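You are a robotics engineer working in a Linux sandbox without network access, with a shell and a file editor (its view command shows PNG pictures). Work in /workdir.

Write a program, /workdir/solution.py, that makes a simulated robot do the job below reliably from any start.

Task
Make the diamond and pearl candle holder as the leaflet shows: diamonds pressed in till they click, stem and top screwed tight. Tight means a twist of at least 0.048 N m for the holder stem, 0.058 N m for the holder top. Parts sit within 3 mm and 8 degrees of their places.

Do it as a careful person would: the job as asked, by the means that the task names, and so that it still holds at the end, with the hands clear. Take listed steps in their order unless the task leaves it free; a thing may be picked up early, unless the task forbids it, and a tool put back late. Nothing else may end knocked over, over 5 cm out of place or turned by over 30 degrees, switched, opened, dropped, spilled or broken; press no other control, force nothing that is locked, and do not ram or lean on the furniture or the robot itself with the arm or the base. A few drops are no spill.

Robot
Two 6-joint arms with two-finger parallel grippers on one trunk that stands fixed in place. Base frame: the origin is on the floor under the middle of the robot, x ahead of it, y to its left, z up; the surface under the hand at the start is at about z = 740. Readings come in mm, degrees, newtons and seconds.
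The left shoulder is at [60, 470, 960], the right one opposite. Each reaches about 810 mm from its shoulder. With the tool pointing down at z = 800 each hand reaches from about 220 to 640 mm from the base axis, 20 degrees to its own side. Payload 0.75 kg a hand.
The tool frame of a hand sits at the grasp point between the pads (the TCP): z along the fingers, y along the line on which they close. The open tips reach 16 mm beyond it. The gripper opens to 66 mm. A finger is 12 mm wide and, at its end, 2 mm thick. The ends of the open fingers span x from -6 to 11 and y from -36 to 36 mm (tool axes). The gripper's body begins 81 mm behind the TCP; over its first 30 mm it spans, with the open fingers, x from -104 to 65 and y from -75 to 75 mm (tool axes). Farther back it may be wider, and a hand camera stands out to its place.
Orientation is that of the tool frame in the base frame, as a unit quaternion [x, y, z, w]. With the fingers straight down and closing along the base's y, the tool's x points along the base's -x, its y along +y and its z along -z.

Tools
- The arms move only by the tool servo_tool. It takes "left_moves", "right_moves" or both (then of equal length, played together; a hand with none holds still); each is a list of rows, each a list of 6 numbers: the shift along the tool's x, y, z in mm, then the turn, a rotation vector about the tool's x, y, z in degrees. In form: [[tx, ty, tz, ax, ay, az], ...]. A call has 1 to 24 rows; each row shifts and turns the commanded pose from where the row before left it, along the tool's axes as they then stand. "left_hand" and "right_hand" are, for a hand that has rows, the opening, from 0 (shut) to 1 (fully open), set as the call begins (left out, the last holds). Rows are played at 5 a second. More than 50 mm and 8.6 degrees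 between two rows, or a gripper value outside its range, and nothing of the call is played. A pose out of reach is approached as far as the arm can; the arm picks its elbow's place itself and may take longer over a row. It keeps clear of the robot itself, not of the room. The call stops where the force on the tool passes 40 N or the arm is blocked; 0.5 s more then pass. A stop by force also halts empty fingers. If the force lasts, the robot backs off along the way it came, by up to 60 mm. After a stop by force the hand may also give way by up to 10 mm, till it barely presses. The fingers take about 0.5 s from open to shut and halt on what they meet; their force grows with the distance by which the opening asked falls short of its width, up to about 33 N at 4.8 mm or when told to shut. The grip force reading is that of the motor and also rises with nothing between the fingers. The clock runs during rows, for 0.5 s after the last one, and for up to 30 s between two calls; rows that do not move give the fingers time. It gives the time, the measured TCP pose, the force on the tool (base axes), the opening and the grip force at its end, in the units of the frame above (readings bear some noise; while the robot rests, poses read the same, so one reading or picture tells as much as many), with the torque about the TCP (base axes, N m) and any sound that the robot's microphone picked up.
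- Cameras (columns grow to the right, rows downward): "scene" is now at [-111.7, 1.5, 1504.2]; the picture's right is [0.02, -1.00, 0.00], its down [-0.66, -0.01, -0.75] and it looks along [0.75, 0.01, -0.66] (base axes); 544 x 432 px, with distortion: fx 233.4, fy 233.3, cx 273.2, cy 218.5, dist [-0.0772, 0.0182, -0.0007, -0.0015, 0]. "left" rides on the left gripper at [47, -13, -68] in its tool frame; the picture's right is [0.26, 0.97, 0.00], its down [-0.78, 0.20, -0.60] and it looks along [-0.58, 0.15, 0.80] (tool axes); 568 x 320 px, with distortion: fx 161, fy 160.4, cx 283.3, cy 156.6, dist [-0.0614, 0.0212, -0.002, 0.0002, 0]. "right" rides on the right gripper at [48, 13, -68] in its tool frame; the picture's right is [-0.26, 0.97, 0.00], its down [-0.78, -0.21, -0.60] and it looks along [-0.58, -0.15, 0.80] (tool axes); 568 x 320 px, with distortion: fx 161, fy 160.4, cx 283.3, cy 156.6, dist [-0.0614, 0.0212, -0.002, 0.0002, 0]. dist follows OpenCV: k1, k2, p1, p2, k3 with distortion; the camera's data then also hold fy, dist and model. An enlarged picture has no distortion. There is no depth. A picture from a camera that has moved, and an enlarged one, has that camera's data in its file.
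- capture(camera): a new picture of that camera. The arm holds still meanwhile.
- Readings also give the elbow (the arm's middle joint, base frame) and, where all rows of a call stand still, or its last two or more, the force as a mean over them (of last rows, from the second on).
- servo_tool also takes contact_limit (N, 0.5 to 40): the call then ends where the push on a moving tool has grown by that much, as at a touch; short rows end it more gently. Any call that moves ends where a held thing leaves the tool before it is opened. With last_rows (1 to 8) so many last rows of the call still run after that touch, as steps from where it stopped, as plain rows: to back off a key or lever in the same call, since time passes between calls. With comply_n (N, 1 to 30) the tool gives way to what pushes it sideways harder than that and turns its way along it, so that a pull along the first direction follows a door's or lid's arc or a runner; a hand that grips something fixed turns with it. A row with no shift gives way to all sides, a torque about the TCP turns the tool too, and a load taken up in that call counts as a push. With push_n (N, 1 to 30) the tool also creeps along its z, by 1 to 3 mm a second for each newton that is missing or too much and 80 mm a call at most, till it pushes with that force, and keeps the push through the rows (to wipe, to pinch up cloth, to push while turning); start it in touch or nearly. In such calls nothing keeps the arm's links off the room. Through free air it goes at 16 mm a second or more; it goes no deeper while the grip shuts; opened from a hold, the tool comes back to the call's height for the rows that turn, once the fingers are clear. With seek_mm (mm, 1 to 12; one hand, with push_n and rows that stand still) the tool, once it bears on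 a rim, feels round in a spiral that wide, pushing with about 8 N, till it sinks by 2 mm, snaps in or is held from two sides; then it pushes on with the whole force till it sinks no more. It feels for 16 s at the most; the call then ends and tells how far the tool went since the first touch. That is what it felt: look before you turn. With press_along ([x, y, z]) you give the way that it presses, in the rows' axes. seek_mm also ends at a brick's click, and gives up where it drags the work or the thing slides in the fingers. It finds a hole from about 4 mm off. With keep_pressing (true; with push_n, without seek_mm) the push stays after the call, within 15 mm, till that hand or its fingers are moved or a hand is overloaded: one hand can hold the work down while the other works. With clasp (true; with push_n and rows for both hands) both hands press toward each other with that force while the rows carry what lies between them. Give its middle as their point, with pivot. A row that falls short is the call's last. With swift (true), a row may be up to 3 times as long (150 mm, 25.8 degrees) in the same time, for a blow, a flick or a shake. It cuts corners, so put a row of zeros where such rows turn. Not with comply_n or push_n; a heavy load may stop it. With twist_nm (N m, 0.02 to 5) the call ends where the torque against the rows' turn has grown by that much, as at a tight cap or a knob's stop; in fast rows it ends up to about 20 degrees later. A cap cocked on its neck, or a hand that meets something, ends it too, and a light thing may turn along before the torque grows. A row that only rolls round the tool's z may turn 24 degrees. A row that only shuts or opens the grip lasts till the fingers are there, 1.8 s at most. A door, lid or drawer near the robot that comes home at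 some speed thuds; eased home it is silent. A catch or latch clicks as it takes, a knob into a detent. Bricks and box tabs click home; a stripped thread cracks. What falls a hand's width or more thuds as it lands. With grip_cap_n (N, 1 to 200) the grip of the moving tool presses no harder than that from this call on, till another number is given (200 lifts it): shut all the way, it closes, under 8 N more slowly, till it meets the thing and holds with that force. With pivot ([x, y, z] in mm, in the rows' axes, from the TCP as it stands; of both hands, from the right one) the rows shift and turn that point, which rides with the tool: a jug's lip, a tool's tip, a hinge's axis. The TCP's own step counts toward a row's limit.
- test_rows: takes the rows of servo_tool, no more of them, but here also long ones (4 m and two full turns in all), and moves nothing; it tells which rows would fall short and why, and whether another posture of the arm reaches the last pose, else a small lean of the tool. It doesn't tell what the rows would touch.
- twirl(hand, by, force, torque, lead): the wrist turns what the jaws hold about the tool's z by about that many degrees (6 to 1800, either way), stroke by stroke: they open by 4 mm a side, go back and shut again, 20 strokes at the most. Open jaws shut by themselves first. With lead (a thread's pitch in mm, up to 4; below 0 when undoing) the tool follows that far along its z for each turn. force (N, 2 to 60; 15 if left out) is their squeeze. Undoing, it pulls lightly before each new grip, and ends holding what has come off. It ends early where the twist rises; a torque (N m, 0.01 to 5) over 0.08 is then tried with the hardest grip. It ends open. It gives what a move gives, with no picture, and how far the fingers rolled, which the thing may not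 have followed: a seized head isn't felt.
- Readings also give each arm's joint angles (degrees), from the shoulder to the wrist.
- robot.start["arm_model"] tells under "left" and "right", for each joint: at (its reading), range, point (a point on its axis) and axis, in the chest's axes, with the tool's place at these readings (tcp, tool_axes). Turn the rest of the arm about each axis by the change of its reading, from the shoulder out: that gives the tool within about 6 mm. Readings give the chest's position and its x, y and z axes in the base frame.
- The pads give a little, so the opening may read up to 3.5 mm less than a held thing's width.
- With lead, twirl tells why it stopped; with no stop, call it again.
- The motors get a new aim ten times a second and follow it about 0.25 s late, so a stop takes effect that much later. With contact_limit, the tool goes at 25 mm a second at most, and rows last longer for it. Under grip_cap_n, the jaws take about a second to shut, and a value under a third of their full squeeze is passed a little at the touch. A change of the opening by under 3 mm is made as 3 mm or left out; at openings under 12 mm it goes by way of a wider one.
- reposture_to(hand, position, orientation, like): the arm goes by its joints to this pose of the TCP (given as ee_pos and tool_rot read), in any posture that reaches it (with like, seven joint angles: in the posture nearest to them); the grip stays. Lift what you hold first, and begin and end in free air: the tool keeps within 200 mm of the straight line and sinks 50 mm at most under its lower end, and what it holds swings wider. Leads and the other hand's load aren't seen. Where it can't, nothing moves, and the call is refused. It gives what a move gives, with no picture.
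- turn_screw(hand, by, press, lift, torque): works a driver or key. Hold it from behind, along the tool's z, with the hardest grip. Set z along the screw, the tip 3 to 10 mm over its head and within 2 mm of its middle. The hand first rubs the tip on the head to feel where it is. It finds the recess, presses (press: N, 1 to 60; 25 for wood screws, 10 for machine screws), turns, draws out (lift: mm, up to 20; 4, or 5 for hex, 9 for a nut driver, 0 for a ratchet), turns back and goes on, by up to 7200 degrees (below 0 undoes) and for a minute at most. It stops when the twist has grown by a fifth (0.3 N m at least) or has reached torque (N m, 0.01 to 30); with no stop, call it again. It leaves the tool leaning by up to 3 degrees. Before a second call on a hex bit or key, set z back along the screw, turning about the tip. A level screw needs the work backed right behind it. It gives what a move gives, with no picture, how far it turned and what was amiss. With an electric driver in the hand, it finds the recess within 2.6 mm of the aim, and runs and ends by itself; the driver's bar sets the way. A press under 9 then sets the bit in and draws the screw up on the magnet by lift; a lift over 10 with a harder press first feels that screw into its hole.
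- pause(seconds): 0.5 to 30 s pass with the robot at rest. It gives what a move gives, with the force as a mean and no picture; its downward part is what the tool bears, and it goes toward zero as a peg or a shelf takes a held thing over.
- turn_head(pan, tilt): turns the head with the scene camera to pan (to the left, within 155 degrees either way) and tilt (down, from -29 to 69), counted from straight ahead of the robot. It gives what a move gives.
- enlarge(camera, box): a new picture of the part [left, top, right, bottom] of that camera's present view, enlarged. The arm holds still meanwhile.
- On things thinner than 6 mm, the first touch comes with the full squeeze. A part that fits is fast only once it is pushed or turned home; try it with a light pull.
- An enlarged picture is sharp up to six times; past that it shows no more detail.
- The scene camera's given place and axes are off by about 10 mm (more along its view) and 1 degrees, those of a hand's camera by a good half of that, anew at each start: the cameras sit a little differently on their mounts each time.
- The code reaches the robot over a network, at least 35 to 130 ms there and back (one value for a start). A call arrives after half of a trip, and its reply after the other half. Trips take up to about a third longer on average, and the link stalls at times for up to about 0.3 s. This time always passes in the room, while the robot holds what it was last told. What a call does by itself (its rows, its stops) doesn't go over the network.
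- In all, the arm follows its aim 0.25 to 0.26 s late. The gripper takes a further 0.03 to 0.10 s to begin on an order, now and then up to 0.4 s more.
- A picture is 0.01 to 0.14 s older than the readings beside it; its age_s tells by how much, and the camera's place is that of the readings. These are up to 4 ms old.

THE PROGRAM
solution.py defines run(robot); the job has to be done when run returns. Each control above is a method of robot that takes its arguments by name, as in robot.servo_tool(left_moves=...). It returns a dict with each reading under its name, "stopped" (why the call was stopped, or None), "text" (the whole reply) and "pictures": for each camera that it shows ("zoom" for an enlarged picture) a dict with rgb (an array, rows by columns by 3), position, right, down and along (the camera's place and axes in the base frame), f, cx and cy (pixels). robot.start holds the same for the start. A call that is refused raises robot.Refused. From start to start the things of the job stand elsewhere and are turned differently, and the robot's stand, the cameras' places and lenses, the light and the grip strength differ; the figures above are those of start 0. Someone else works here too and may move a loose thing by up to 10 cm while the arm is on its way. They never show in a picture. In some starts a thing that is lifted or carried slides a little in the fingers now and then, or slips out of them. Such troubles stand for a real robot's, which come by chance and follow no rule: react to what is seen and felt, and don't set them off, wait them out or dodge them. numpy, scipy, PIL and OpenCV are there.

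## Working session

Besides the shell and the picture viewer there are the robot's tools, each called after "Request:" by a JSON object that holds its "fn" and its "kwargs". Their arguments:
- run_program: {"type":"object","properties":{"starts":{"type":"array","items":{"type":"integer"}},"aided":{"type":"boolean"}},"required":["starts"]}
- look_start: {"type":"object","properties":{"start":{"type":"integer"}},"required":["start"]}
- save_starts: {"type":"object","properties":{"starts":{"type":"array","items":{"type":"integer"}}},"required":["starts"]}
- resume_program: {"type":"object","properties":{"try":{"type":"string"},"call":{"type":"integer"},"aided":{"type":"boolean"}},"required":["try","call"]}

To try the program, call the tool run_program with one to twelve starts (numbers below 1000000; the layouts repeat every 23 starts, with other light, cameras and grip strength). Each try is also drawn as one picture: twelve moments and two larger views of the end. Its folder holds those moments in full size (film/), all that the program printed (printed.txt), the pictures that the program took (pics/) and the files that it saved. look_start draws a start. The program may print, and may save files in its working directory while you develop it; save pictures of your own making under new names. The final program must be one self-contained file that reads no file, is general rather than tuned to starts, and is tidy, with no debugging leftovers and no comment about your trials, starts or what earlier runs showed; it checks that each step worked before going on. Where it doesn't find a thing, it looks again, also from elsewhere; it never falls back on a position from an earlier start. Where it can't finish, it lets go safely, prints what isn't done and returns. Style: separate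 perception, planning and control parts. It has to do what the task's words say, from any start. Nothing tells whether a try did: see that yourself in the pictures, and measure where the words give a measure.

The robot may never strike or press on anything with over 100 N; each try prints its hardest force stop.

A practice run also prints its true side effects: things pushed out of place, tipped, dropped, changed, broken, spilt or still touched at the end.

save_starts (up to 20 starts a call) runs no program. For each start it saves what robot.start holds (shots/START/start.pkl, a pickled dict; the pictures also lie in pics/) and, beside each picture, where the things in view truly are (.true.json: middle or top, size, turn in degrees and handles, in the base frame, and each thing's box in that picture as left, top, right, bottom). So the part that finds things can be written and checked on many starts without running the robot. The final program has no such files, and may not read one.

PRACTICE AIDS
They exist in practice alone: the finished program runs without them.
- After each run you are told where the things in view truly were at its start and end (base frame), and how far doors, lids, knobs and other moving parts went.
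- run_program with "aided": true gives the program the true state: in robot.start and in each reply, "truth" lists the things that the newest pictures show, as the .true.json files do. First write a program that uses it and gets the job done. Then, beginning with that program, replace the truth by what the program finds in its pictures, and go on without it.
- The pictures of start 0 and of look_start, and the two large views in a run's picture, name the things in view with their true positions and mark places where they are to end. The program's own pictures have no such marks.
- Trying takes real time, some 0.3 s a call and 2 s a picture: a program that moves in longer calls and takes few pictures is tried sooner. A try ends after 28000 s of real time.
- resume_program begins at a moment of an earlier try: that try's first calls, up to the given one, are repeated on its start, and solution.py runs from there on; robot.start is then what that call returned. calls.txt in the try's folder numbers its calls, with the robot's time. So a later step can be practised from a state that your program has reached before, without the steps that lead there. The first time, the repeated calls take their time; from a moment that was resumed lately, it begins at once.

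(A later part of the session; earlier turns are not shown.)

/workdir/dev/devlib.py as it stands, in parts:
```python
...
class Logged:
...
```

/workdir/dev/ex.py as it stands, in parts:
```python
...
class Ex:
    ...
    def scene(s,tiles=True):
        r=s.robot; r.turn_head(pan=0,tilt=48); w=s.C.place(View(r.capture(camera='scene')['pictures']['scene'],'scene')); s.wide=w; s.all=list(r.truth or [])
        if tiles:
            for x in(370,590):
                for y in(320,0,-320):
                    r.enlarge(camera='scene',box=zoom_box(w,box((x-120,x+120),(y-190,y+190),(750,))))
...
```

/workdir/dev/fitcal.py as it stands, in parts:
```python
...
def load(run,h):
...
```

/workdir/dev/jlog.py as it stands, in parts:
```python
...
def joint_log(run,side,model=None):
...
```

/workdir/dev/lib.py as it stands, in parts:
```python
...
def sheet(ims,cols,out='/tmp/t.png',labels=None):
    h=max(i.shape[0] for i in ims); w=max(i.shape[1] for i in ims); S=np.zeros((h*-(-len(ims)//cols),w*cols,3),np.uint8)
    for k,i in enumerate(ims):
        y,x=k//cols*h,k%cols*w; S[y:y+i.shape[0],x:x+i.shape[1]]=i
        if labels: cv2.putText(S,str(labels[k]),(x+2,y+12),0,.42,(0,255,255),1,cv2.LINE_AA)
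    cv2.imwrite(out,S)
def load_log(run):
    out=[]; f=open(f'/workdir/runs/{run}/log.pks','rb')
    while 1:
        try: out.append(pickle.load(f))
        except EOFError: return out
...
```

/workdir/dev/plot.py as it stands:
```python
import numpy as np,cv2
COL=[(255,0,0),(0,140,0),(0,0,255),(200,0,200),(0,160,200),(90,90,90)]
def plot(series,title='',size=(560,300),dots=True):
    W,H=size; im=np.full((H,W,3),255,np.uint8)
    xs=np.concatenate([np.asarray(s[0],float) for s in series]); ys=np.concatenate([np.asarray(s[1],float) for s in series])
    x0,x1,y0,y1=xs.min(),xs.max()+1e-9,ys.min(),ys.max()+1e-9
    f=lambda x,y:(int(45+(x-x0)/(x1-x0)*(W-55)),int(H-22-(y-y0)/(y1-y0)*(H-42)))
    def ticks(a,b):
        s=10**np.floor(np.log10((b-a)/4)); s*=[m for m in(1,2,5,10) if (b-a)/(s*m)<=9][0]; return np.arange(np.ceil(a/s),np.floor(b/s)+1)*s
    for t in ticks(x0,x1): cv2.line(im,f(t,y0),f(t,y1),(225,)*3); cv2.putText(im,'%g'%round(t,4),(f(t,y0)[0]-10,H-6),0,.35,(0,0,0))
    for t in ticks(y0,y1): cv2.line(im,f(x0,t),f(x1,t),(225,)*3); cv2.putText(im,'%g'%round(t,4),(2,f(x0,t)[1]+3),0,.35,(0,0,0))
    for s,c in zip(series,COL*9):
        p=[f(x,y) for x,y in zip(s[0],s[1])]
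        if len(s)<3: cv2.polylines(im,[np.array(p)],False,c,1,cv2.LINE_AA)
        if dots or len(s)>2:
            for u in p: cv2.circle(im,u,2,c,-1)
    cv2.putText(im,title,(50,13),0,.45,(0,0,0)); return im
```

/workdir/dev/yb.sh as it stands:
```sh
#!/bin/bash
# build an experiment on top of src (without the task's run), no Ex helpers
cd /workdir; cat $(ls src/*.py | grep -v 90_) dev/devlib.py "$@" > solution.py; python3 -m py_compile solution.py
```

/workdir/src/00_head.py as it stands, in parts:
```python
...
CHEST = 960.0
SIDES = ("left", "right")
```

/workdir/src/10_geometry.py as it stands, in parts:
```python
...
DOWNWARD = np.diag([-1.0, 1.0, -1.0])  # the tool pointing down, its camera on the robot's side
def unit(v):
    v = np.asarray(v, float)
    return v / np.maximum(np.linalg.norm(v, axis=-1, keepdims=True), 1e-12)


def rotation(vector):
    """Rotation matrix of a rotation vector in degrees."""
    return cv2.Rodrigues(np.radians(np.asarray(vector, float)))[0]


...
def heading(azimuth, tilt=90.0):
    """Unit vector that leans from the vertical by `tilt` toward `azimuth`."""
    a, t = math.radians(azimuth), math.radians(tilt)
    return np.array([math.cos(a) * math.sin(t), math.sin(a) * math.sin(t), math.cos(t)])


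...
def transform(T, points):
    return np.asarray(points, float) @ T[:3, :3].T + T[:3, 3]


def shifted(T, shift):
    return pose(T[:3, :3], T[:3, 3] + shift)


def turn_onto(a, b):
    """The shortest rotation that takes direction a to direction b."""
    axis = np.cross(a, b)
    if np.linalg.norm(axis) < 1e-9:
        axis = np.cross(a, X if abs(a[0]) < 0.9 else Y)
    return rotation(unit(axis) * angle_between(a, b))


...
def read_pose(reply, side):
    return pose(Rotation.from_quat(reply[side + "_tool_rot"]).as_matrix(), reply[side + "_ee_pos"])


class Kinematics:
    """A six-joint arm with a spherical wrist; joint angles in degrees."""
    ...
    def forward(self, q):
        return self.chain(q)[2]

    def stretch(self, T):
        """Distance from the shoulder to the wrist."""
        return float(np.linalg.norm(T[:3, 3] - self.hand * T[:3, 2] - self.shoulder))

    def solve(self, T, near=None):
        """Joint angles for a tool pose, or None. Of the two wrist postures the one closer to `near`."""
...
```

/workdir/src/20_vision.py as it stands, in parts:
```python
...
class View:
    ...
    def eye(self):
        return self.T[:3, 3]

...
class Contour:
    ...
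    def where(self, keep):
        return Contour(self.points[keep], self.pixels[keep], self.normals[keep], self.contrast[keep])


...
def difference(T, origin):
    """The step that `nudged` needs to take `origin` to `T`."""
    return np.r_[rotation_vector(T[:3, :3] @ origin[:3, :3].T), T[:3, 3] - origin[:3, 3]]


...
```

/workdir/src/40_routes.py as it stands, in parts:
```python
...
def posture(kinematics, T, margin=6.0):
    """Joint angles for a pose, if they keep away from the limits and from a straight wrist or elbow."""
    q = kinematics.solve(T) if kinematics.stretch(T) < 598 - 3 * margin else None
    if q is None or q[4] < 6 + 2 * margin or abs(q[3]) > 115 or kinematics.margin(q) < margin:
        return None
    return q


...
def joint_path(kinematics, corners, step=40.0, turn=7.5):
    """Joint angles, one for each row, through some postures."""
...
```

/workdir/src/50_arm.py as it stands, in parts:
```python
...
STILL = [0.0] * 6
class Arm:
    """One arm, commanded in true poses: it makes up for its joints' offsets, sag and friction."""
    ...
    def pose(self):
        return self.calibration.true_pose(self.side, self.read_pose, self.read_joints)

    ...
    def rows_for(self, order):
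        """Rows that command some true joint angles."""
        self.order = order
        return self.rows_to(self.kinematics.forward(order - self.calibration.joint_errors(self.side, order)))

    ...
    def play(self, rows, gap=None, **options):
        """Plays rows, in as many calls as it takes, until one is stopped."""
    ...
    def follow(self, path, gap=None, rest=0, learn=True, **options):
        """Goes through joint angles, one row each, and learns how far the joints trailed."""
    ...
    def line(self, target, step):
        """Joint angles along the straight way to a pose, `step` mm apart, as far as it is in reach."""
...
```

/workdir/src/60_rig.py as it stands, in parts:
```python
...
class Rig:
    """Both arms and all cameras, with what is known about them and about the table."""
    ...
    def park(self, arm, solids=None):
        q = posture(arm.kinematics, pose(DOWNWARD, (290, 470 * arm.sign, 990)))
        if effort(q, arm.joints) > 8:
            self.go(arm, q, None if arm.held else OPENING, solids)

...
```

```bash
cd /workdir; cat > dev/t20.py <<'EOF'
exec(open('/workdir/dev/jlog.py').read().split("if __name__")[0]); exec(open('/workdir/dev/plot.py').read())
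ims=[]
runs=['029_start3','030_start3','030_start13','028_start0','028_start8','028_start11']
for j in (0,1,2,3,4):
    S={}
    for run in runs:
      for side in SIDES:
        for d in joint_log(run,side):
            p=d['path'][:,j]; 
            if abs(d['F'][2])>6 : continue
            ch=np.nonzero(np.abs(np.diff(d['path'],axis=0)).max(1)>0.02)[0]
            if not len(ch): continue
            e=ch[-1]; last=p[e+1]-p[e]; w=np.sign(last); s=e
            while s>0 and (p[s]-p[s-1])*w>0: s-=1
            run_=(p[e+1]-p[s])*w
            if abs(last)<0.15 or run_<[.8,2.4,1.2,.9,.9][j] or len(p)-e-2<1: continue
            S.setdefault((run,side,w),[]).append((d['loads'][j] if j else d['loads'][1],p[-1]-d['q'][j],abs(last)))
    print('joint',j)
    for w in(1,-1):
        A=np.vstack([v for k,v in S.items() if k[2]==w]); c=np.polyfit(A[:,0],A[:,1],1); r=A[:,1]-np.polyval(c,A[:,0])
        print(' way',w,'n',len(A),'fit',c.round(3),'sd %.3f'%r.std(),'by step',[(a,round(r[(A[:,2]>a)&(A[:,2]<=b)].mean(),2),round(r[(A[:,2]>a)&(A[:,2]<=b)].std(),2)) for a,b in((0,.4),(.4,.8),(.8,2),(2,9))])
        print('     per arm',' '.join('%.2f/%.2f'%((lambda r:(r.mean(),r.std()))(np.array(v)[:,1]-np.polyval(c,np.array(v)[:,0]))) for k,v in S.items() if k[2]==w and len(v)>5))
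    ims.append(plot([(np.array(v)[:,0],np.array(v)[:,1],1) for k,v in sorted(S.items(),key=lambda kv:kv[0][2])],'joint %d: cmd-q vs load'%j,(600,330)))
sheet(ims,2)
EOF
python3 dev/t20.py 2>&1 | sed 's/np.float64//g' | grep -v Warn
```

```text
joint 0
 way 1 n 67 fit [-0.02  0.24] sd 0.143 by step [(0, (0.07), (0.02)), (0.4, (0.07), (0.13)), (0.8, (0.02), (0.12)), (2, (-0.08), (0.15))]
     per arm 0.10/0.09 -0.09/0.10 0.04/0.15 -0.03/0.17 -0.09/0.11
 way -1 n 78 fit [ 0.02 -0.24] sd 0.163 by step [(0, (-0.05), (0.16)), (0.4, (-0.05), (0.08)), (0.8, (0.03), (0.11)), (2, (0.02), (0.19))]
     per arm -0.04/0.16 0.09/0.12 -0.03/0.10 -0.03/0.17 -0.08/0.15
joint 1
 way 1 n 247 fit [-0.05  0.06] sd 0.201 by step [(0, (-0.0), (0.16)), (0.4, (-0.03), (0.16)), (0.8, (0.01), (0.19)), (2, (0.0), (0.22))]
     per arm -0.04/0.13 0.00/0.18 0.12/0.12 -0.03/0.16 0.01/0.14 0.01/0.25 0.05/0.26 0.01/0.24 0.03/0.20 -0.01/0.24 0.01/0.21 -0.03/0.19
 way -1 n 141 fit [-0.21 -0.3 ] sd 0.161 by step [(0, (0.01), (0.12)), (0.4, (-0.01), (0.14)), (0.8, (0.04), (0.14)), (2, (-0.02), (0.2))]
     per arm -0.05/0.15 -0.01/0.10 0.02/0.11 -0.06/0.09 -0.03/0.20 0.05/0.15 0.06/0.23 -0.02/0.13 0.03/0.17
joint 2
 way 1 n 212 fit [-0.   -0.04] sd 0.315 by step [(0, (-0.1), (0.29)), (0.4, (0.01), (0.36)), (0.8, (-0.03), (0.32)), (2, (0.06), (0.27))]
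     per arm 0.05/0.21 0.09/0.12 -0.10/0.17 -0.04/0.18 0.10/0.32 -0.01/0.31 -0.02/0.32 0.04/0.34 -0.13/0.55 -0.00/0.34 0.03/0.30 -0.06/0.27
 way -1 n 152 fit [-0.07 -0.56] sd 0.290 by step [(0, (0.06), (0.22)), (0.4, (0.08), (0.25)), (0.8, (0.0), (0.29)), (2, (-0.11), (0.32))]
     per arm 0.05/0.25 -0.03/0.26 -0.08/0.27 0.10/0.21 0.05/0.26 -0.05/0.31 0.07/0.35 0.13/0.37 -0.08/0.29
joint 3
 way 1 n 124 fit [-0.72  0.12] sd 0.248 by step [(0, (0.05), (0.17)), (0.4, (-0.05), (0.12)), (0.8, (-0.01), (0.27)), (2, (0.02), (0.29))]
     per arm -0.01/0.20 0.12/0.22 -0.11/0.29 0.01/0.30 0.10/0.23 0.05/0.22 -0.05/0.21 -0.05/0.18
 way -1 n 117 fit [-0.6  -0.15] sd 0.249 by step [(0, (0.07), (0.24)), (0.4, (-0.05), (0.25)), (0.8, (-0.01), (0.23)), (2, (-0.0), (0.27))]
     per arm -0.14/0.24 -0.05/0.21 0.12/0.17 0.11/0.13 0.03/0.22 0.10/0.24 0.05/0.22 -0.01/0.18
joint 4
 way 1 n 139 fit [-0.54  0.16] sd 0.235 by step [(0, (0.01), (0.16)), (0.4, (0.05), (0.23)), (0.8, (-0.04), (0.23)), (2, (0.08), (0.26))]
     per arm 0.02/0.23 0.03/0.27 -0.02/0.17 -0.19/0.20 -0.01/0.25 0.09/0.24 0.11/0.20
 way -1 n 339 fit [-0.21 -0.21] sd 0.278 by step [(0, (0.04), (0.26)), (0.4, (-0.05), (0.29)), (0.8, (0.05), (0.27)), (2, (-0.02), (0.28))]
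     per arm -0.08/0.26 -0.10/0.30 0.07/0.15 0.06/0.24 0.01/0.23 -0.03/0.33 -0.00/0.33 -0.01/0.33 0.08/0.36 0.04/0.25 0.02/0.24 -0.01/0.21
```

View /tmp/t.png

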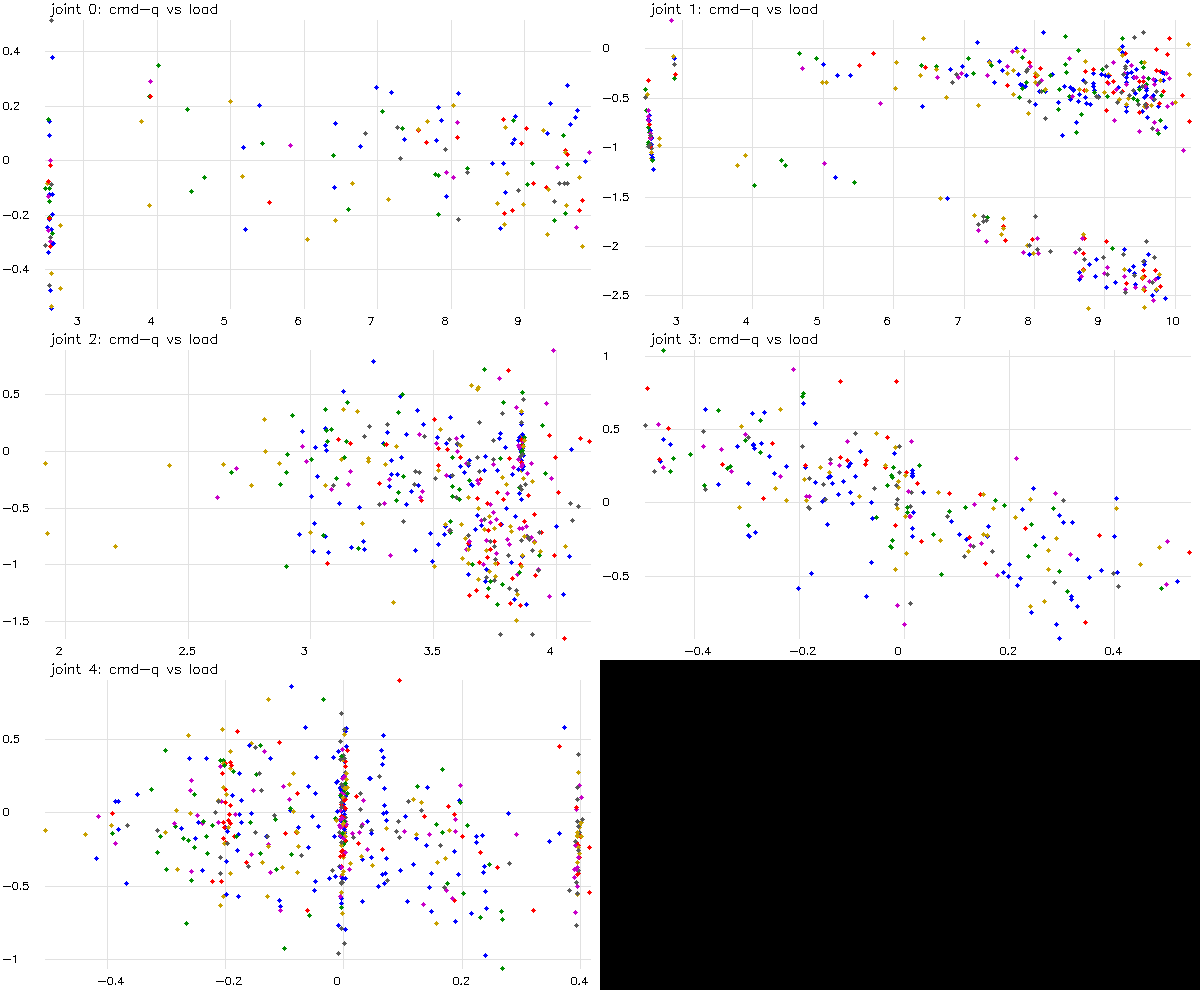

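```bash
cd /workdir; cat > dev/t21.py <<'EOF'
exec(open('/workdir/dev/jlog.py').read().split("if __name__")[0])
runs=['029_start3','030_start3','030_start13','028_start0','028_start8','028_start11']
for run in runs[:4]:
  L=load_log(run)
  for side in SIDES:
    k=Kinematics(L[0][2]['arm_model'][side],np.array([0,0,CHEST])); E=[];Pp=[]
    for n,kw,r in L:
        if isinstance(r,str) or side+'_ee_pos' not in r or side+'_moves' not in kw: continue
        q=np.array(r[side+'_joint angles'])[k.JOINTS]; qf=k.solve(read_pose(r,side),q)
        if qf is not None and k.stretch(read_pose(r,side))<570: E.append(qf-q); Pp.append(difference(read_pose(r,side),k.forward(q)))
    print(run,side,len(E),'ik-read mean',np.mean(E,0),'sd',np.std(E,0),'pose-fk mean',np.mean(Pp,0),'sd',np.std(Pp,0))
R=[];C=[]
for run in runs:
  L=load_log(run)
  for side in SIDES:
    k=Kinematics(L[0][2]['arm_model'][side],np.array([0,0,CHEST]))
    for d in joint_log(run,side):
        ch=np.nonzero(np.abs(np.diff(d['path'],axis=0)).max(1)>0.02)[0]
        if not len(ch) or abs(d['F'][2])>6: continue
        e=ch[-1]; last=d['path'][e+1]-d['path'][e]; w=np.sign(last)
        if e<2 or not all(abs(last[j])>.15 and (d['path'][e+1]-d['path'][e-2])[j]*w[j]>[.8,2.4,1.2,.9,.9][j] for j in(0,1,2,4)) or len(d['path'])-e<3: continue
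        lead=w*(Arm.DRAG+Arm.DRAG_PER_LOAD*abs(d['loads']))-Arm.SAG*d['loads']
        want=d['path'][-1]-lead; R.append(d['q']-want)
        a=want[0]*k.signs[0]; B=np.array([heading(a),heading(a+90),Z]); dd=difference(k.forward(d['q']),k.forward(want)); C.append(np.r_[B@dd[:3],B@dd[3:]])
R=np.array(R);C=np.array(C); print(len(R),'joint sd',R.std(0),'mean',R.mean(0)); print(np.corrcoef(R.T)); print('cart sd',C.std(0),C.mean(0)); print(np.corrcoef(C.T))
EOF
python3 dev/t21.py 2>&1 | sed 's/np.float64//g' | grep -v Warn
```

```text
029_start3 left 172 ik-read mean [ 0.   -0.    0.01 -0.02 -0.03  0.05] sd [0.04 0.04 0.07 0.08 0.08 0.09] pose-fk mean [-0.   -0.02  0.04  0.03 -0.   -0.04] sd [0.07 0.07 0.07 0.26 0.3  0.29]
029_start3 right 41 ik-read mean [-0.   -0.01 -0.   -0.03 -0.02  0.07] sd [0.04 0.04 0.07 0.1  0.08 0.12] pose-fk mean [ 0.   -0.01 -0.04  0.04  0.02  0.04] sd [0.08 0.05 0.06 0.2  0.25 0.26]
030_start3 left 80 ik-read mean [-0.01  0.   -0.   -0.    0.01  0.06] sd [0.04 0.05 0.08 0.11 0.11 0.11] pose-fk mean [ 0.    0.02  0.06  0.04  0.05 -0.03] sd [0.07 0.06 0.06 0.27 0.26 0.29]
030_start3 right 94 ik-read mean [ 0.   -0.01 -0.02  0.    0.02  0.04] sd [0.04 0.05 0.08 0.11 0.09 0.13] pose-fk mean [ 0.01  0.01 -0.03 -0.04  0.06  0.13] sd [0.07 0.06 0.07 0.31 0.23 0.36]
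030_start13 left 79 ik-read mean [-0.   -0.    0.01  0.01 -0.01  0.06] sd [0.03 0.05 0.07 0.13 0.08 0.14] pose-fk mean [-0.01  0.02  0.05 -0.02  0.01 -0.02] sd [0.07 0.06 0.07 0.27 0.25 0.32]
030_start13 right 99 ik-read mean [ 0.    0.01 -0.02  0.02  0.04  0.03] sd [0.04 0.05 0.09 0.09 0.09 0.09] pose-fk mean [-0.01  0.03 -0.04 -0.04  0.01 -0.  ] sd [0.06 0.07 0.06 0.29 0.27 0.31]
028_start0 left 38 ik-read mean [ 0.01  0.01 -0.01  0.02  0.01  0.03] sd [0.05 0.04 0.07 0.09 0.08 0.11] pose-fk mean [-0.    0.02  0.03 -0.04 -0.07 -0.08] sd [0.06 0.07 0.07 0.27 0.28 0.3 ]
028_start0 right 39 ik-read mean [-0.   -0.01 -0.02 -0.02  0.02  0.06] sd [0.05 0.06 0.09 0.1  0.09 0.1 ] pose-fk mean [-0.01  0.   -0.04  0.01 -0.02  0.12] sd [0.08 0.08 0.07 0.22 0.24 0.32]
86 joint sd [0.17 0.21 0.29 0.26 0.26 0.3 ] mean [ 0.06  0.05  0.06  0.01 -0.01  0.01]
[[ 1.    0.    0.09 -0.21 -0.11  0.49]
 [ 0.    1.   -0.78 -0.03  0.25 -0.04]
 [ 0.09 -0.78  1.    0.1  -0.62 -0.09]
 [-0.21 -0.03  0.1   1.   -0.01 -0.67]
 [-0.11  0.25 -0.62 -0.01  1.    0.12]
 [ 0.49 -0.04 -0.09 -0.67  0.12  1.  ]]
cart sd [0.16 0.16 0.19 1.01 1.23 0.95] [-0.02  0.1  -0.   -0.27 -0.07 -0.49]
[[ 1.    0.03 -0.21 -0.04  0.    0.26]
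 [ 0.03  1.    0.   -0.3   0.01  0.07]
 [-0.21  0.    1.    0.    0.34  0.02]
 [-0.04 -0.3   0.    1.    0.    0.12]
 [ 0.    0.01  0.34  0.    1.    0.15]
 [ 0.26  0.07  0.02  0.12  0.15  1.  ]]
```

```bash
cd /workdir; cat > dev/t21.py <<'EOF'
exec(open('/workdir/dev/jlog.py').read().split("if __name__")[0]); exec(open('/workdir/dev/plot.py').read())
ims=[]
for run,side in [('029_start3','left'),('030_start3','left'),('030_start13','right')]:
    L=load_log(run); k=Kinematics(L[0][2]['arm_model'][side],np.array([0,0,CHEST])); S=[]
    for d in joint_log(run,side):
        ch=np.nonzero(np.abs(np.diff(d['path'],axis=0)).max(1)>0.02)[0]
        if not len(ch) or abs(d['F'][2])>6: continue
        e=ch[-1]; last=d['path'][e+1]-d['path'][e]; w=np.sign(last); mv=(d['q']-d['q0'])
        good=(np.abs(last)>.1)&((np.abs(mv)>.3)&(np.sign(mv)==w)|(np.abs(last)>1.5))
        lead=w*(Arm.DRAG+Arm.DRAG_PER_LOAD*abs(d['loads']))-Arm.SAG*d['loads']
        want=d['path'][-1]-lead
        a=want[0]*k.signs[0]; B=np.array([heading(a),heading(a+90),Z]); dd=difference(k.forward(d['q']),k.forward(want))
        S.append((d['i'],*(B@dd[3:]),good[0],good[1]&good[2],np.linalg.norm(d['path'][-1][:3]-d['path'][e][:3]),len(d['path'])-e-2))
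    S=np.array(S); a=S[S[:,4]>0]; b=S[S[:,5]>0]
    ims.append(plot([(b[:,0],b[:,1]),(a[:,0],a[:,2]),(b[:,0],b[:,3])],run+' radial(blue) tangential(green) z(red)',(1300,300)))
    print([ (lo,b[(b[:,6]>lo)&(b[:,6]<=hi)][:,[1,3]].mean(0),b[(b[:,6]>lo)&(b[:,6]<=hi)][:,[1,3]].std(0)) for lo,hi in((0,.6),(.6,1.5),(1.5,20))])
sheet(ims,1)
EOF
python3 dev/t21.py 2>&1 | sed 's/np.float64//g;s/array//g' | grep -v Warn
```

```text
[(0, ([ 0.02, -0.34]), ([0.63, 1.1 ])), (0.6, ([-0.39, -0.67]), ([0.64, 0.51])), (1.5, ([-0.08, -0.36]), ([0.71, 0.73]))]
[(0, ([-0.27,  0.22]), ([0.37, 0.47])), (0.6, ([-0.52, -0.88]), ([0.57, 0.45])), (1.5, ([-0.01, -0.39]), ([0.88, 0.42]))]
[(0, ([-0.41, -1.14]), ([0.8 , 0.78])), (0.6, ([-0.54, -0.85]), ([0.6 , 0.51])), (1.5, ([ 0.2 , -0.27]), ([0.88, 1.04]))]
```

View /tmp/t.png

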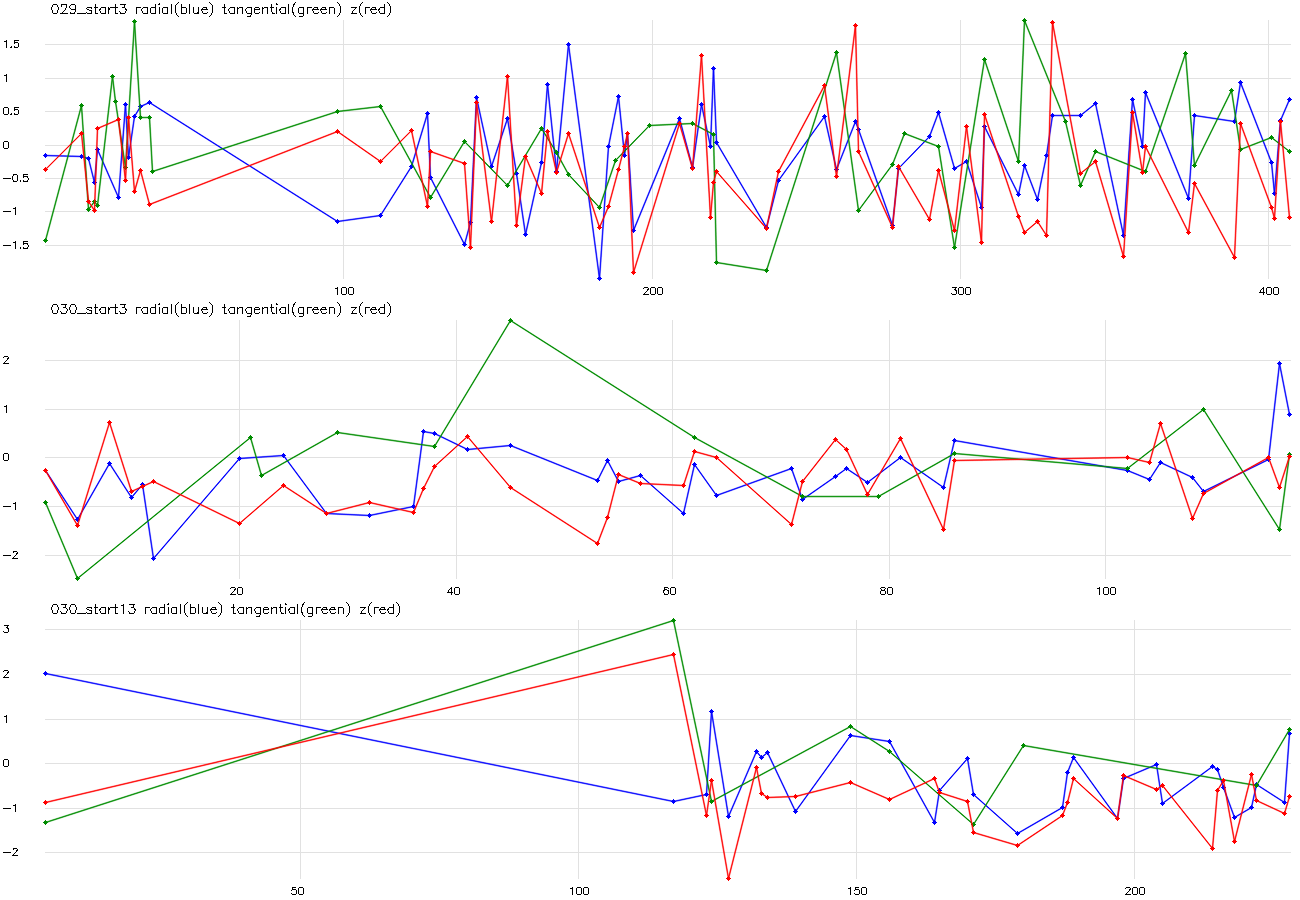

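```bash
cd /workdir; cat > dev/e25.py <<'EOF'
def slopes(k,q,point):
    p=transform(k.forward(q),point)
    return np.array([transform(k.forward(q+0.01*e),point)-p for e in np.eye(6)]).T/0.01
def mv(arm,target,step,point,V):
    start=arm.joints; path=np.array(arm.line(target,step)); k=arm.kinematics
    slack=np.array(V['slack'])
    if V['comp']:
        idle=(np.abs(path-start).max(0)<slack)*np.array([1,0,1,0,0,0]); J=slopes(k,start,point); lack=(path-start)*idle
        path=path-lack; A=J[:,[1,3,4]]; path[:,[1,3,4]]+=np.linalg.solve(A.T@A+.3*np.eye(3),A.T@J@lack.T).T
    moving=np.abs(path-start).max(0)>slack; rows=[]; way=np.sign(path[-1]-start); last=start
    for q in path:
        way=np.where(np.abs(q-last)>0.08,np.sign(q-last),way); last=q
        o=np.where(moving,q+arm.lead(q,way),start+arm.lead(start,0*way) if V['centre'] else arm.order)
        rows+=arm.rows_for(o)
    return arm.play(rows+[STILL])
def run(robot):
    R=Logged(robot); rig=Rig(R); rng=np.random.default_rng(1); point=np.array([3.5,0,25.]); res={}
    S1=[.06,.06,.1,.15,.15,.4]; S2=[.1,.06,.25,.1,.1,.4]; S3=[.2,.06,.45,.1,.1,.4]
    Vs={'old':dict(slack=S1,comp=0,centre=0,step=2.5),'big':dict(slack=S1,comp=0,centre=0,step=8.1),'centre':dict(slack=S2,comp=0,centre=1,step=4.1),
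        'comp':dict(slack=S3,comp=1,centre=1,step=4.1),'compbig':dict(slack=S3,comp=1,centre=1,step=8.1)}
    for arm in rig.arms: rig.park(arm)
    for arm in rig.arms:
      arm.SAG=Arm.SAG*[1,1.03,1,1,1,1]
      for trial in range(16):
        tilt=[0,10,20,30][trial%4]; az=rng.uniform(0,360) if tilt<15 else -60*arm.sign+rng.uniform(-50,50)
        for _ in range(50):
            Rm=turn_onto(-Z,heading(az,180-tilt))@rotation(Z*rng.uniform(0,360))@DOWNWARD
            goal=np.array([335+rng.uniform(-30,30),rng.uniform(-30,30),rng.choice([800.,860])]); T=pose(Rm,goal-Rm@point)
            q=posture(arm.kinematics,shifted(T,Z*50))
            if q is not None: break
        else: continue
        rad=unit((goal-arm.kinematics.shoulder)*[1,1,0]); B=np.array([rad,np.cross(Z,rad),Z]); f=lambda z=0:B@(transform(arm.pose,point)-goal-Z*z)
        for name,V in Vs.items():
            q=posture(arm.kinematics,shifted(T,Z*24+heading(rng.uniform(0,360))*2),1); q0=posture(arm.kinematics,shifted(T,Z*40+heading(rng.uniform(0,360))*15),1)
            if q0 is None or q is None: continue
            arm.follow(joint_path(arm.kinematics,[arm.joints,q0,q]),rest=1,learn=False)
            mv(arm,shifted(T,Z*15),max(V['step'],5),point,V); a=f(15)
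            mv(arm,shifted(T,Z*7.5),V['step'],point,V); b=f(7.5)
            mv(arm,T,V['step'],point,V); res.setdefault(name,[]).append(np.r_[a,b,f()])
      rig.park(arm)
    _pickle.dump(res,open('res.pkl','wb'))
EOF
dev/yb.sh dev/e25.py; cat > dev/t22.py <<'EOF'
import pickle,glob,sys,numpy as np
np.set_printoptions(precision=2,suppress=True,linewidth=200)
R={}
for f in glob.glob('runs/%s_*/res.pkl'%sys.argv[1]):
    for k,v in pickle.load(open(f,'rb')).items(): R.setdefault(k,[]).extend(v)
for k,v in R.items():
    v=np.array(v); l=np.hypot(v[:,-3],v[:,-2]); print('%-8s'%k,len(v),'mean',v.mean(0),'sd',v.std(0),'lat 50/90/max',np.percentile(l,[50,90,100]))
EOF
```

```text
(no output)
```

Request:
{"fn": "run_program", "kwargs": {"starts": [3,13], "aided": true}}

```text
start 3: the program ran to its end; ended at 968 s after 657 calls; force stops 0; side effects: none; picture: runs/033_start3/film.png
truly, at the start (base frame, mm): holder foot middle [469.0, -4.0, 749.0], turned -172.0 degrees; large white pearl middle [493.0, -123.0, 762.0], turned -108.0 degrees; large pink pearl middle [587.0, -206.0, 762.0], turned -138.0 degrees; large white pearl middle [483.0, -356.0, 750.0], turned 44.0 degrees; pearl band middle [584.0, -313.0, 755.0], turned 134.0 degrees; votive candle middle [506.0, -267.0, 779.0], turned 104.0 degrees; large diamond middle [599.0, 356.0, 749.0], turned -87.0 degrees; large diamond middle [465.0, 220.0, 761.0], turned -90.0 degrees; large diamond middle [465.0, 168.0, 761.0], turned -90.0 degrees; large diamond middle [457.0, 335.0, 749.0], turned 53.0 degrees; large diamond middle [626.0, 168.0, 753.0], turned -34.0 degrees; large diamond middle [515.0, 168.0, 761.0], turned -90.0 degrees; holder stem middle [575.0, 220.0,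 793.0], turned -90.0 degrees; holder top middle [520.0, 107.0, 764.0], turned -113.0 degrees; pearl stand middle [535.0, -203.0, 750.0], turned -85.0 degrees; diamond stand middle [520.0, 220.0, 747.0], turned -90.0 degrees
truly, at the end (base frame, mm): holder foot middle [469.0, -4.0, 749.0], turned -172.0 degrees; large white pearl middle [493.0, -123.0, 762.0], turned -108.0 degrees; large pink pearl middle [587.0, -206.0, 762.0], turned -138.0 degrees; large white pearl middle [483.0, -356.0, 750.0], turned 44.0 degrees; pearl band middle [584.0, -313.0, 755.0], turned 134.0 degrees; votive candle middle [506.0, -267.0, 779.0], turned 104.0 degrees; large diamond middle [599.0, 356.0, 749.0], turned -87.0 degrees; large diamond middle [465.0, 220.0, 761.0], turned -90.0 degrees; large diamond middle [465.0, 168.0, 761.0], turned -90.0 degrees; large diamond middle [457.0, 335.0, 749.0], turned 53.0 degrees; large diamond middle [626.0, 168.0, 753.0], turned -34.0 degrees; large diamond middle [515.0, 168.0, 761.0], turned -90.0 degrees; holder stem middle [575.0, 220.0, 793.0], turned -90.0 degrees; holder top middle [520.0, 107.0, 764.0], turned -113.0 degrees; diamond stand middle [520.0, 220.0, 747.0], turned -90.0 degrees; pearl stand middle [535.0, -203.0, 750.0], turned -85.0 degrees

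start 13: the program ran to its end; ended at 966 s after 657 calls; force stops 0; side effects: none; picture: runs/033_start13/film.png
truly, at the start (base frame, mm): holder foot middle [460.0, -12.0, 749.0], turned 84.0 degrees; large white pearl middle [516.0, -180.0, 762.0], turned 163.0 degrees; large pink pearl middle [606.0, -201.0, 762.0], turned 18.0 degrees; large white pearl middle [469.0, -316.0, 751.0], turned -171.0 degrees; pearl band middle [604.0, -303.0, 758.0], turned 58.0 degrees; votive candle middle [521.0, -331.0, 767.0], turned 78.0 degrees; large diamond middle [521.0, 358.0, 750.0], turned 30.0 degrees; large diamond middle [409.0, 133.0, 750.0], turned 18.0 degrees; large diamond middle [392.0, 181.0, 749.0], turned 100.0 degrees; large diamond middle [588.0, 359.0, 750.0], turned -79.0 degrees; large diamond middle [316.0, 179.0, 750.0], turned 155.0 degrees; large diamond middle [590.0, -55.0, 750.0], turned -41.0 degrees; holder stem middle [575.0, 220.0, 793.0], turned -90.0 degrees; holder top middle [523.0, -118.0, 776.0], turned -166.0 degrees; diamond stand middle [520.0, 220.0, 747.0], turned -90.0 degrees
truly, at the end (base frame, mm): holder foot middle [460.0, -12.0, 749.0], turned 84.0 degrees; large white pearl middle [516.0, -180.0, 762.0], turned 163.0 degrees; large pink pearl middle [606.0, -201.0, 762.0], turned 18.0 degrees; large white pearl middle [469.0, -316.0, 751.0], turned -171.0 degrees; pearl band middle [604.0, -303.0, 758.0], turned 58.0 degrees; votive candle middle [521.0, -331.0, 767.0], turned 78.0 degrees; large diamond middle [521.0, 358.0, 750.0], turned 30.0 degrees; large diamond middle [409.0, 133.0, 750.0], turned 18.0 degrees; large diamond middle [392.0, 181.0, 749.0], turned 100.0 degrees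; large diamond middle [588.0, 359.0, 750.0], turned -79.0 degrees; large diamond middle [316.0, 179.0, 750.0], turned 155.0 degrees; large diamond middle [590.0, -55.0, 750.0], turned -41.0 degrees; holder stem middle [575.0, 220.0, 793.0], turned -90.0 degrees; holder top middle [523.0, -118.0, 776.0], turned -166.0 degrees; diamond stand middle [520.0, 220.0, 747.0], turned -90.0 degrees; pearl stand middle [535.0, -200.0, 750.0], turned -90.0 degrees
```

```bash
cd /workdir; python3 dev/t22.py 033
```

```text
old      64 mean [ 0.26  0.04  0.51  0.26 -0.01  0.47  0.11  0.05  0.36] sd [0.85 0.62 0.87 0.75 0.51 0.95 0.83 0.62 0.83] lat 50/90/max [0.82 1.44 2.8 ]
big      64 mean [0.3  0.04 0.73 0.27 0.05 0.55 0.18 0.07 0.55] sd [1.07 0.71 1.12 0.75 0.55 0.75 0.8  0.63 0.79] lat 50/90/max [0.9  1.51 2.15]
centre   64 mean [0.28 0.01 0.65 0.33 0.05 0.58 0.4  0.06 0.69] sd [0.86 0.67 0.92 0.66 0.68 0.83 0.91 0.64 1.13] lat 50/90/max [0.82 1.9  2.72]
comp     64 mean [ 0.32 -0.06  0.53  0.32  0.02  0.65  0.29  0.07  0.65] sd [0.74 0.65 0.84 0.71 0.53 1.06 0.81 0.49 0.77] lat 50/90/max [0.72 1.59 2.05]
compbig  64 mean [ 0.1  -0.09  0.2   0.29  0.01  0.57  0.25  0.02  0.62] sd [0.77 0.57 1.05 0.73 0.55 0.81 0.76 0.46 0.9 ] lat 50/90/max [0.74 1.47 1.95]
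```

```bash
cd /workdir; cat >> dev/t22.py <<'EOF'
for k,v in R.items():
    v=np.array(v); print(k,'corr hover->in',[round(np.corrcoef(v[:,3+i],v[:,6+i])[0,1],2) for i in range(3)],'first->hover',[round(np.corrcoef(v[:,i],v[:,3+i])[0,1],2) for i in range(3)])
EOF
python3 dev/t22.py 033 | tail -5 | sed 's/np.float64//g'
```

```text
old corr hover->in [(0.35), (0.24), (-0.15)] first->hover [(0.14), (0.31), (-0.13)]
big corr hover->in [(0.46), (0.47), (0.12)] first->hover [(0.48), (0.45), (0.1)]
centre corr hover->in [(0.32), (0.84), (-0.15)] first->hover [(0.41), (0.61), (0.04)]
comp corr hover->in [(0.41), (0.46), (0.23)] first->hover [(0.1), (0.25), (0.15)]
compbig corr hover->in [(0.27), (0.36), (-0.09)] first->hover [(0.24), (0.51), (0.3)]
```

```bash
cd /workdir; cat dev/t17.py; grep -A17 "start \(3\|6\|8\|16\) " /tmp/all.txt | grep "== \|diamond\|stem" | cut -c1-75; grep "large diamond" /tmp/all.txt | tr -d '[],' | awk '{d=sqrt(($3-60)^2+($4-470)^2); e=sqrt(($3-60)^2+($4+470)^2); if(e<d)d=e; print int(d), $3,$4,$10}' | sort -n | tail -14 | paste -sd';'
```

```text
exec(open('/workdir/dev/t16.py').read().split("if __name__")[0])
from collections import Counter
for s,xy in((4,(639,30)),(6,(612,32)),(8,(615,155)),(8,(647,-191)),(9,(642,-44)),(13,(592,-57)),(16,(687,122))):
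    rig=setup(s); sc=rig.scene; sc.foot=Part(FOOT,flat_pose(335,0,0)); p=min(sc.loose,key=lambda p:np.linalg.norm(p.position[:2]-xy))
    sc.loose=[q for q in sc.loose if q is p or q.kind is not DIAMOND]
    a=rig.arms_for(p.position)[0]; c=Counter(); best=(-99,)
    for cost,g in grasp_options(p):
        st=a.kinematics.stretch(g.tool)
        if st>598: c['far']+=1; continue
        q=posture(a.kinematics,g.tool,1)
        if q is None: c['post']+=1; continue
        if posture(a.kinematics,shifted(g.tool,g.back),1) is None: c['back']+=1; continue
        sp=hand_spheres(a.side,round(g.gap)); r0=clearance(sp,g.tool,[]); r1=clearance(sp,g.tool,sc.solids([p])); r2=clearance(sp,g.tool,p.solids())
        best=max(best,(min(r1,r2),r0,r1,r2,angle_between(g.tool[:3,2],-Z),st,g.held.position[2]))
        c['table' if r0<-.5 else 'other' if r1<-.5 else 'own' if r2<-.5 else 'ok']+=1
    print(s,xy,a.side,dict(c),np.array(best),[ (k.name,T[:2,3]) for k,T in sc.stands.items()])
== start 3 [373.3, 240.0, 1044.2] [333.5, -113.9, 984.9] [-4.3, 47.2] [-0.0
   large diamond      [599, 356, 749] [21, 22, 27] -87 63 [733, 764]
   large diamond      [465, 220, 761] [21, 22, 27] -90 0 [748, 775]
   large diamond      [465, 168, 761] [21, 22, 27] -90 0 [748, 775]
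   large diamond      [457, 335, 749] [21, 22, 27] 53 63 [731, 767]
   large diamond      [626, 168, 753] [21, 22, 27] -34 180 [740, 767]
   large diamond      [515, 168, 761] [21, 22, 27] -90 0 [748, 775]
   holder stem        [575, 220, 793] [18, 18, 89] -90 0 [748, 837]
   diamond stand      [520, 220, 747] [160, 170, 15] -90 0 [740, 755]
== start 4 [358.4, 213.6, 1002.8] [274.0, -89.9, 1061.7] [-6.5, 45.4] [-0.0
== start 6 [325.7, 135.8, 1056.0] [280.0, -68.9, 1053.1] [-6.2, 52.1] [0.0,
   large diamond      [467, 271, 750] [21, 22, 27] -50 90 [740, 761]
   large diamond      [486, 17, 753] [21, 22, 27] -74 180 [740, 767]
   large diamond      [609, 30, 750] [21, 22, 27] 32 90 [740, 761]
   large diamond      [515, 305, 750] [21, 22, 27] 99 90 [740, 761]
   large diamond      [515, 120, 761] [21, 22, 27] -90 0 [748, 775]
   large diamond      [590, -118, 750] [21, 22, 27] -101 90 [740, 761]
   holder stem        [575, 120, 793] [18, 18, 89] -90 0 [748, 837]
   diamond stand      [520, 120, 747] [160, 170, 15] -90 0 [740, 755]
== start 7 [345.0, 235.6, 985.0] [346.8, -59.1, 974.6] [-0.5, 55.8] [0.0, 0
== start 8 [378.7, 174.4, 972.4] [341.1, -86.3, 1002.5] [-12.4, 52.4] [-0.2
   large diamond      [602, 287, 750] [21, 22, 27] -83 90 [740, 761]
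   large diamond      [406, 227, 749] [21, 22, 27] 176 63 [731, 767]
   large diamond      [613, 157, 753] [21, 22, 27] -30 116 [737, 770]
   large diamond      [494, 314, 750] [21, 22, 27] -156 90 [740, 761]
   large diamond      [454, 67, 753] [21, 22, 27] -92 180 [740, 767]
   large diamond      [595, 40, 750] [21, 22, 27] 103 90 [740, 761]
   holder stem        [575, 170, 793] [18, 18, 89] -90 0 [748, 837]
   diamond stand      [520, 170, 747] [160, 170, 15] -90 0 [740, 755]
== start 9 [394.9, 275.2, 1059.5] [285.6, -38.7, 1053.5] [-4.7, 37.7] [0.0,
== start 16 [323.6, 141.6, 991.3] [323.4, -141.8, 1016.4] [1.9, 49.3] [0.1,
   large diamond      [460, 131, 754] [21, 22, 27] -162 143 [735, 774]
   large diamond      [515, 120, 761] [21, 22, 27] -90 0 [748, 775]
   large diamond      [426, 86, 750] [21, 22, 27] 63 90 [740, 761]
   large diamond      [580, 290, 750] [21, 22, 27] -21 90 [740, 761]
   large diamond      [687, 126, 750] [21, 22, 27] -77 90 [740, 761]
   large diamond      [565, 68, 761] [21, 22, 27] -90 0 [748, 775]
   holder stem        [625, 120, 793] [18, 18, 89] -90 0 [748, 837]
   diamond stand      [570, 120, 747] [160, 170, 15] -90 0 [740, 755]
== start 17 [436.3, 356.5, 1058.4] [283.3, -51.7, 1055.6] [-7.5, 37.5] [0.0
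641 626 168 180;642 543 47 90;645 565 68 0;651 632 158 90;655 575 64 90;673 590 -55 90;674 593 56 90;684 593 40 90;686 595 40 90;692 574 -6 90;703 609 30 90;715 687 126 90;723 643 -41 90;729 639 27 90
```

```bash
cd /workdir; python3 - <<'EOF'
import pickle,json,glob
st=pickle.load(open('shots/16/start.pkl','rb')); print(st['arm_model']['left']['range'])
tr=json.load(open(glob.glob('shots/16/pics/*scene.true.json')[0])); print(tr['things'][7])
EOF
ls runs/027_start16/fits runs/027_start16/pics | head -20
```

```text
[[-175.0, 175.0], [-104.0, 70.0], [0.0, 0.0], [2.0, 178.0], [-175.0, 175.0], [-105.0, 126.0], [-175.0, 175.0]]
{'name': 'large diamond', 'centre': [515.0, 120.0, 761.0], 'size': [21.0, 22.0, 27.0], 'yaw': -90.0, 'tilt': 0, 'foot_top_z': [748.0, 775.0], 'box': [244, 210, 251, 217]}
runs/027_start16/pics:
000_left.json
000_left.png
000_right.json
000_right.png
000_scene.json
000_scene.png
007_scene.json
007_scene.png
008_zoom.json
008_zoom.png
009_zoom.json
009_zoom.png
010_zoom.json
010_zoom.png
011_zoom.json
011_zoom.png
012_zoom.json
012_zoom.png
013_zoom.jsonls: cannot access 'runs/027_start16/fits': No such file or directory
```

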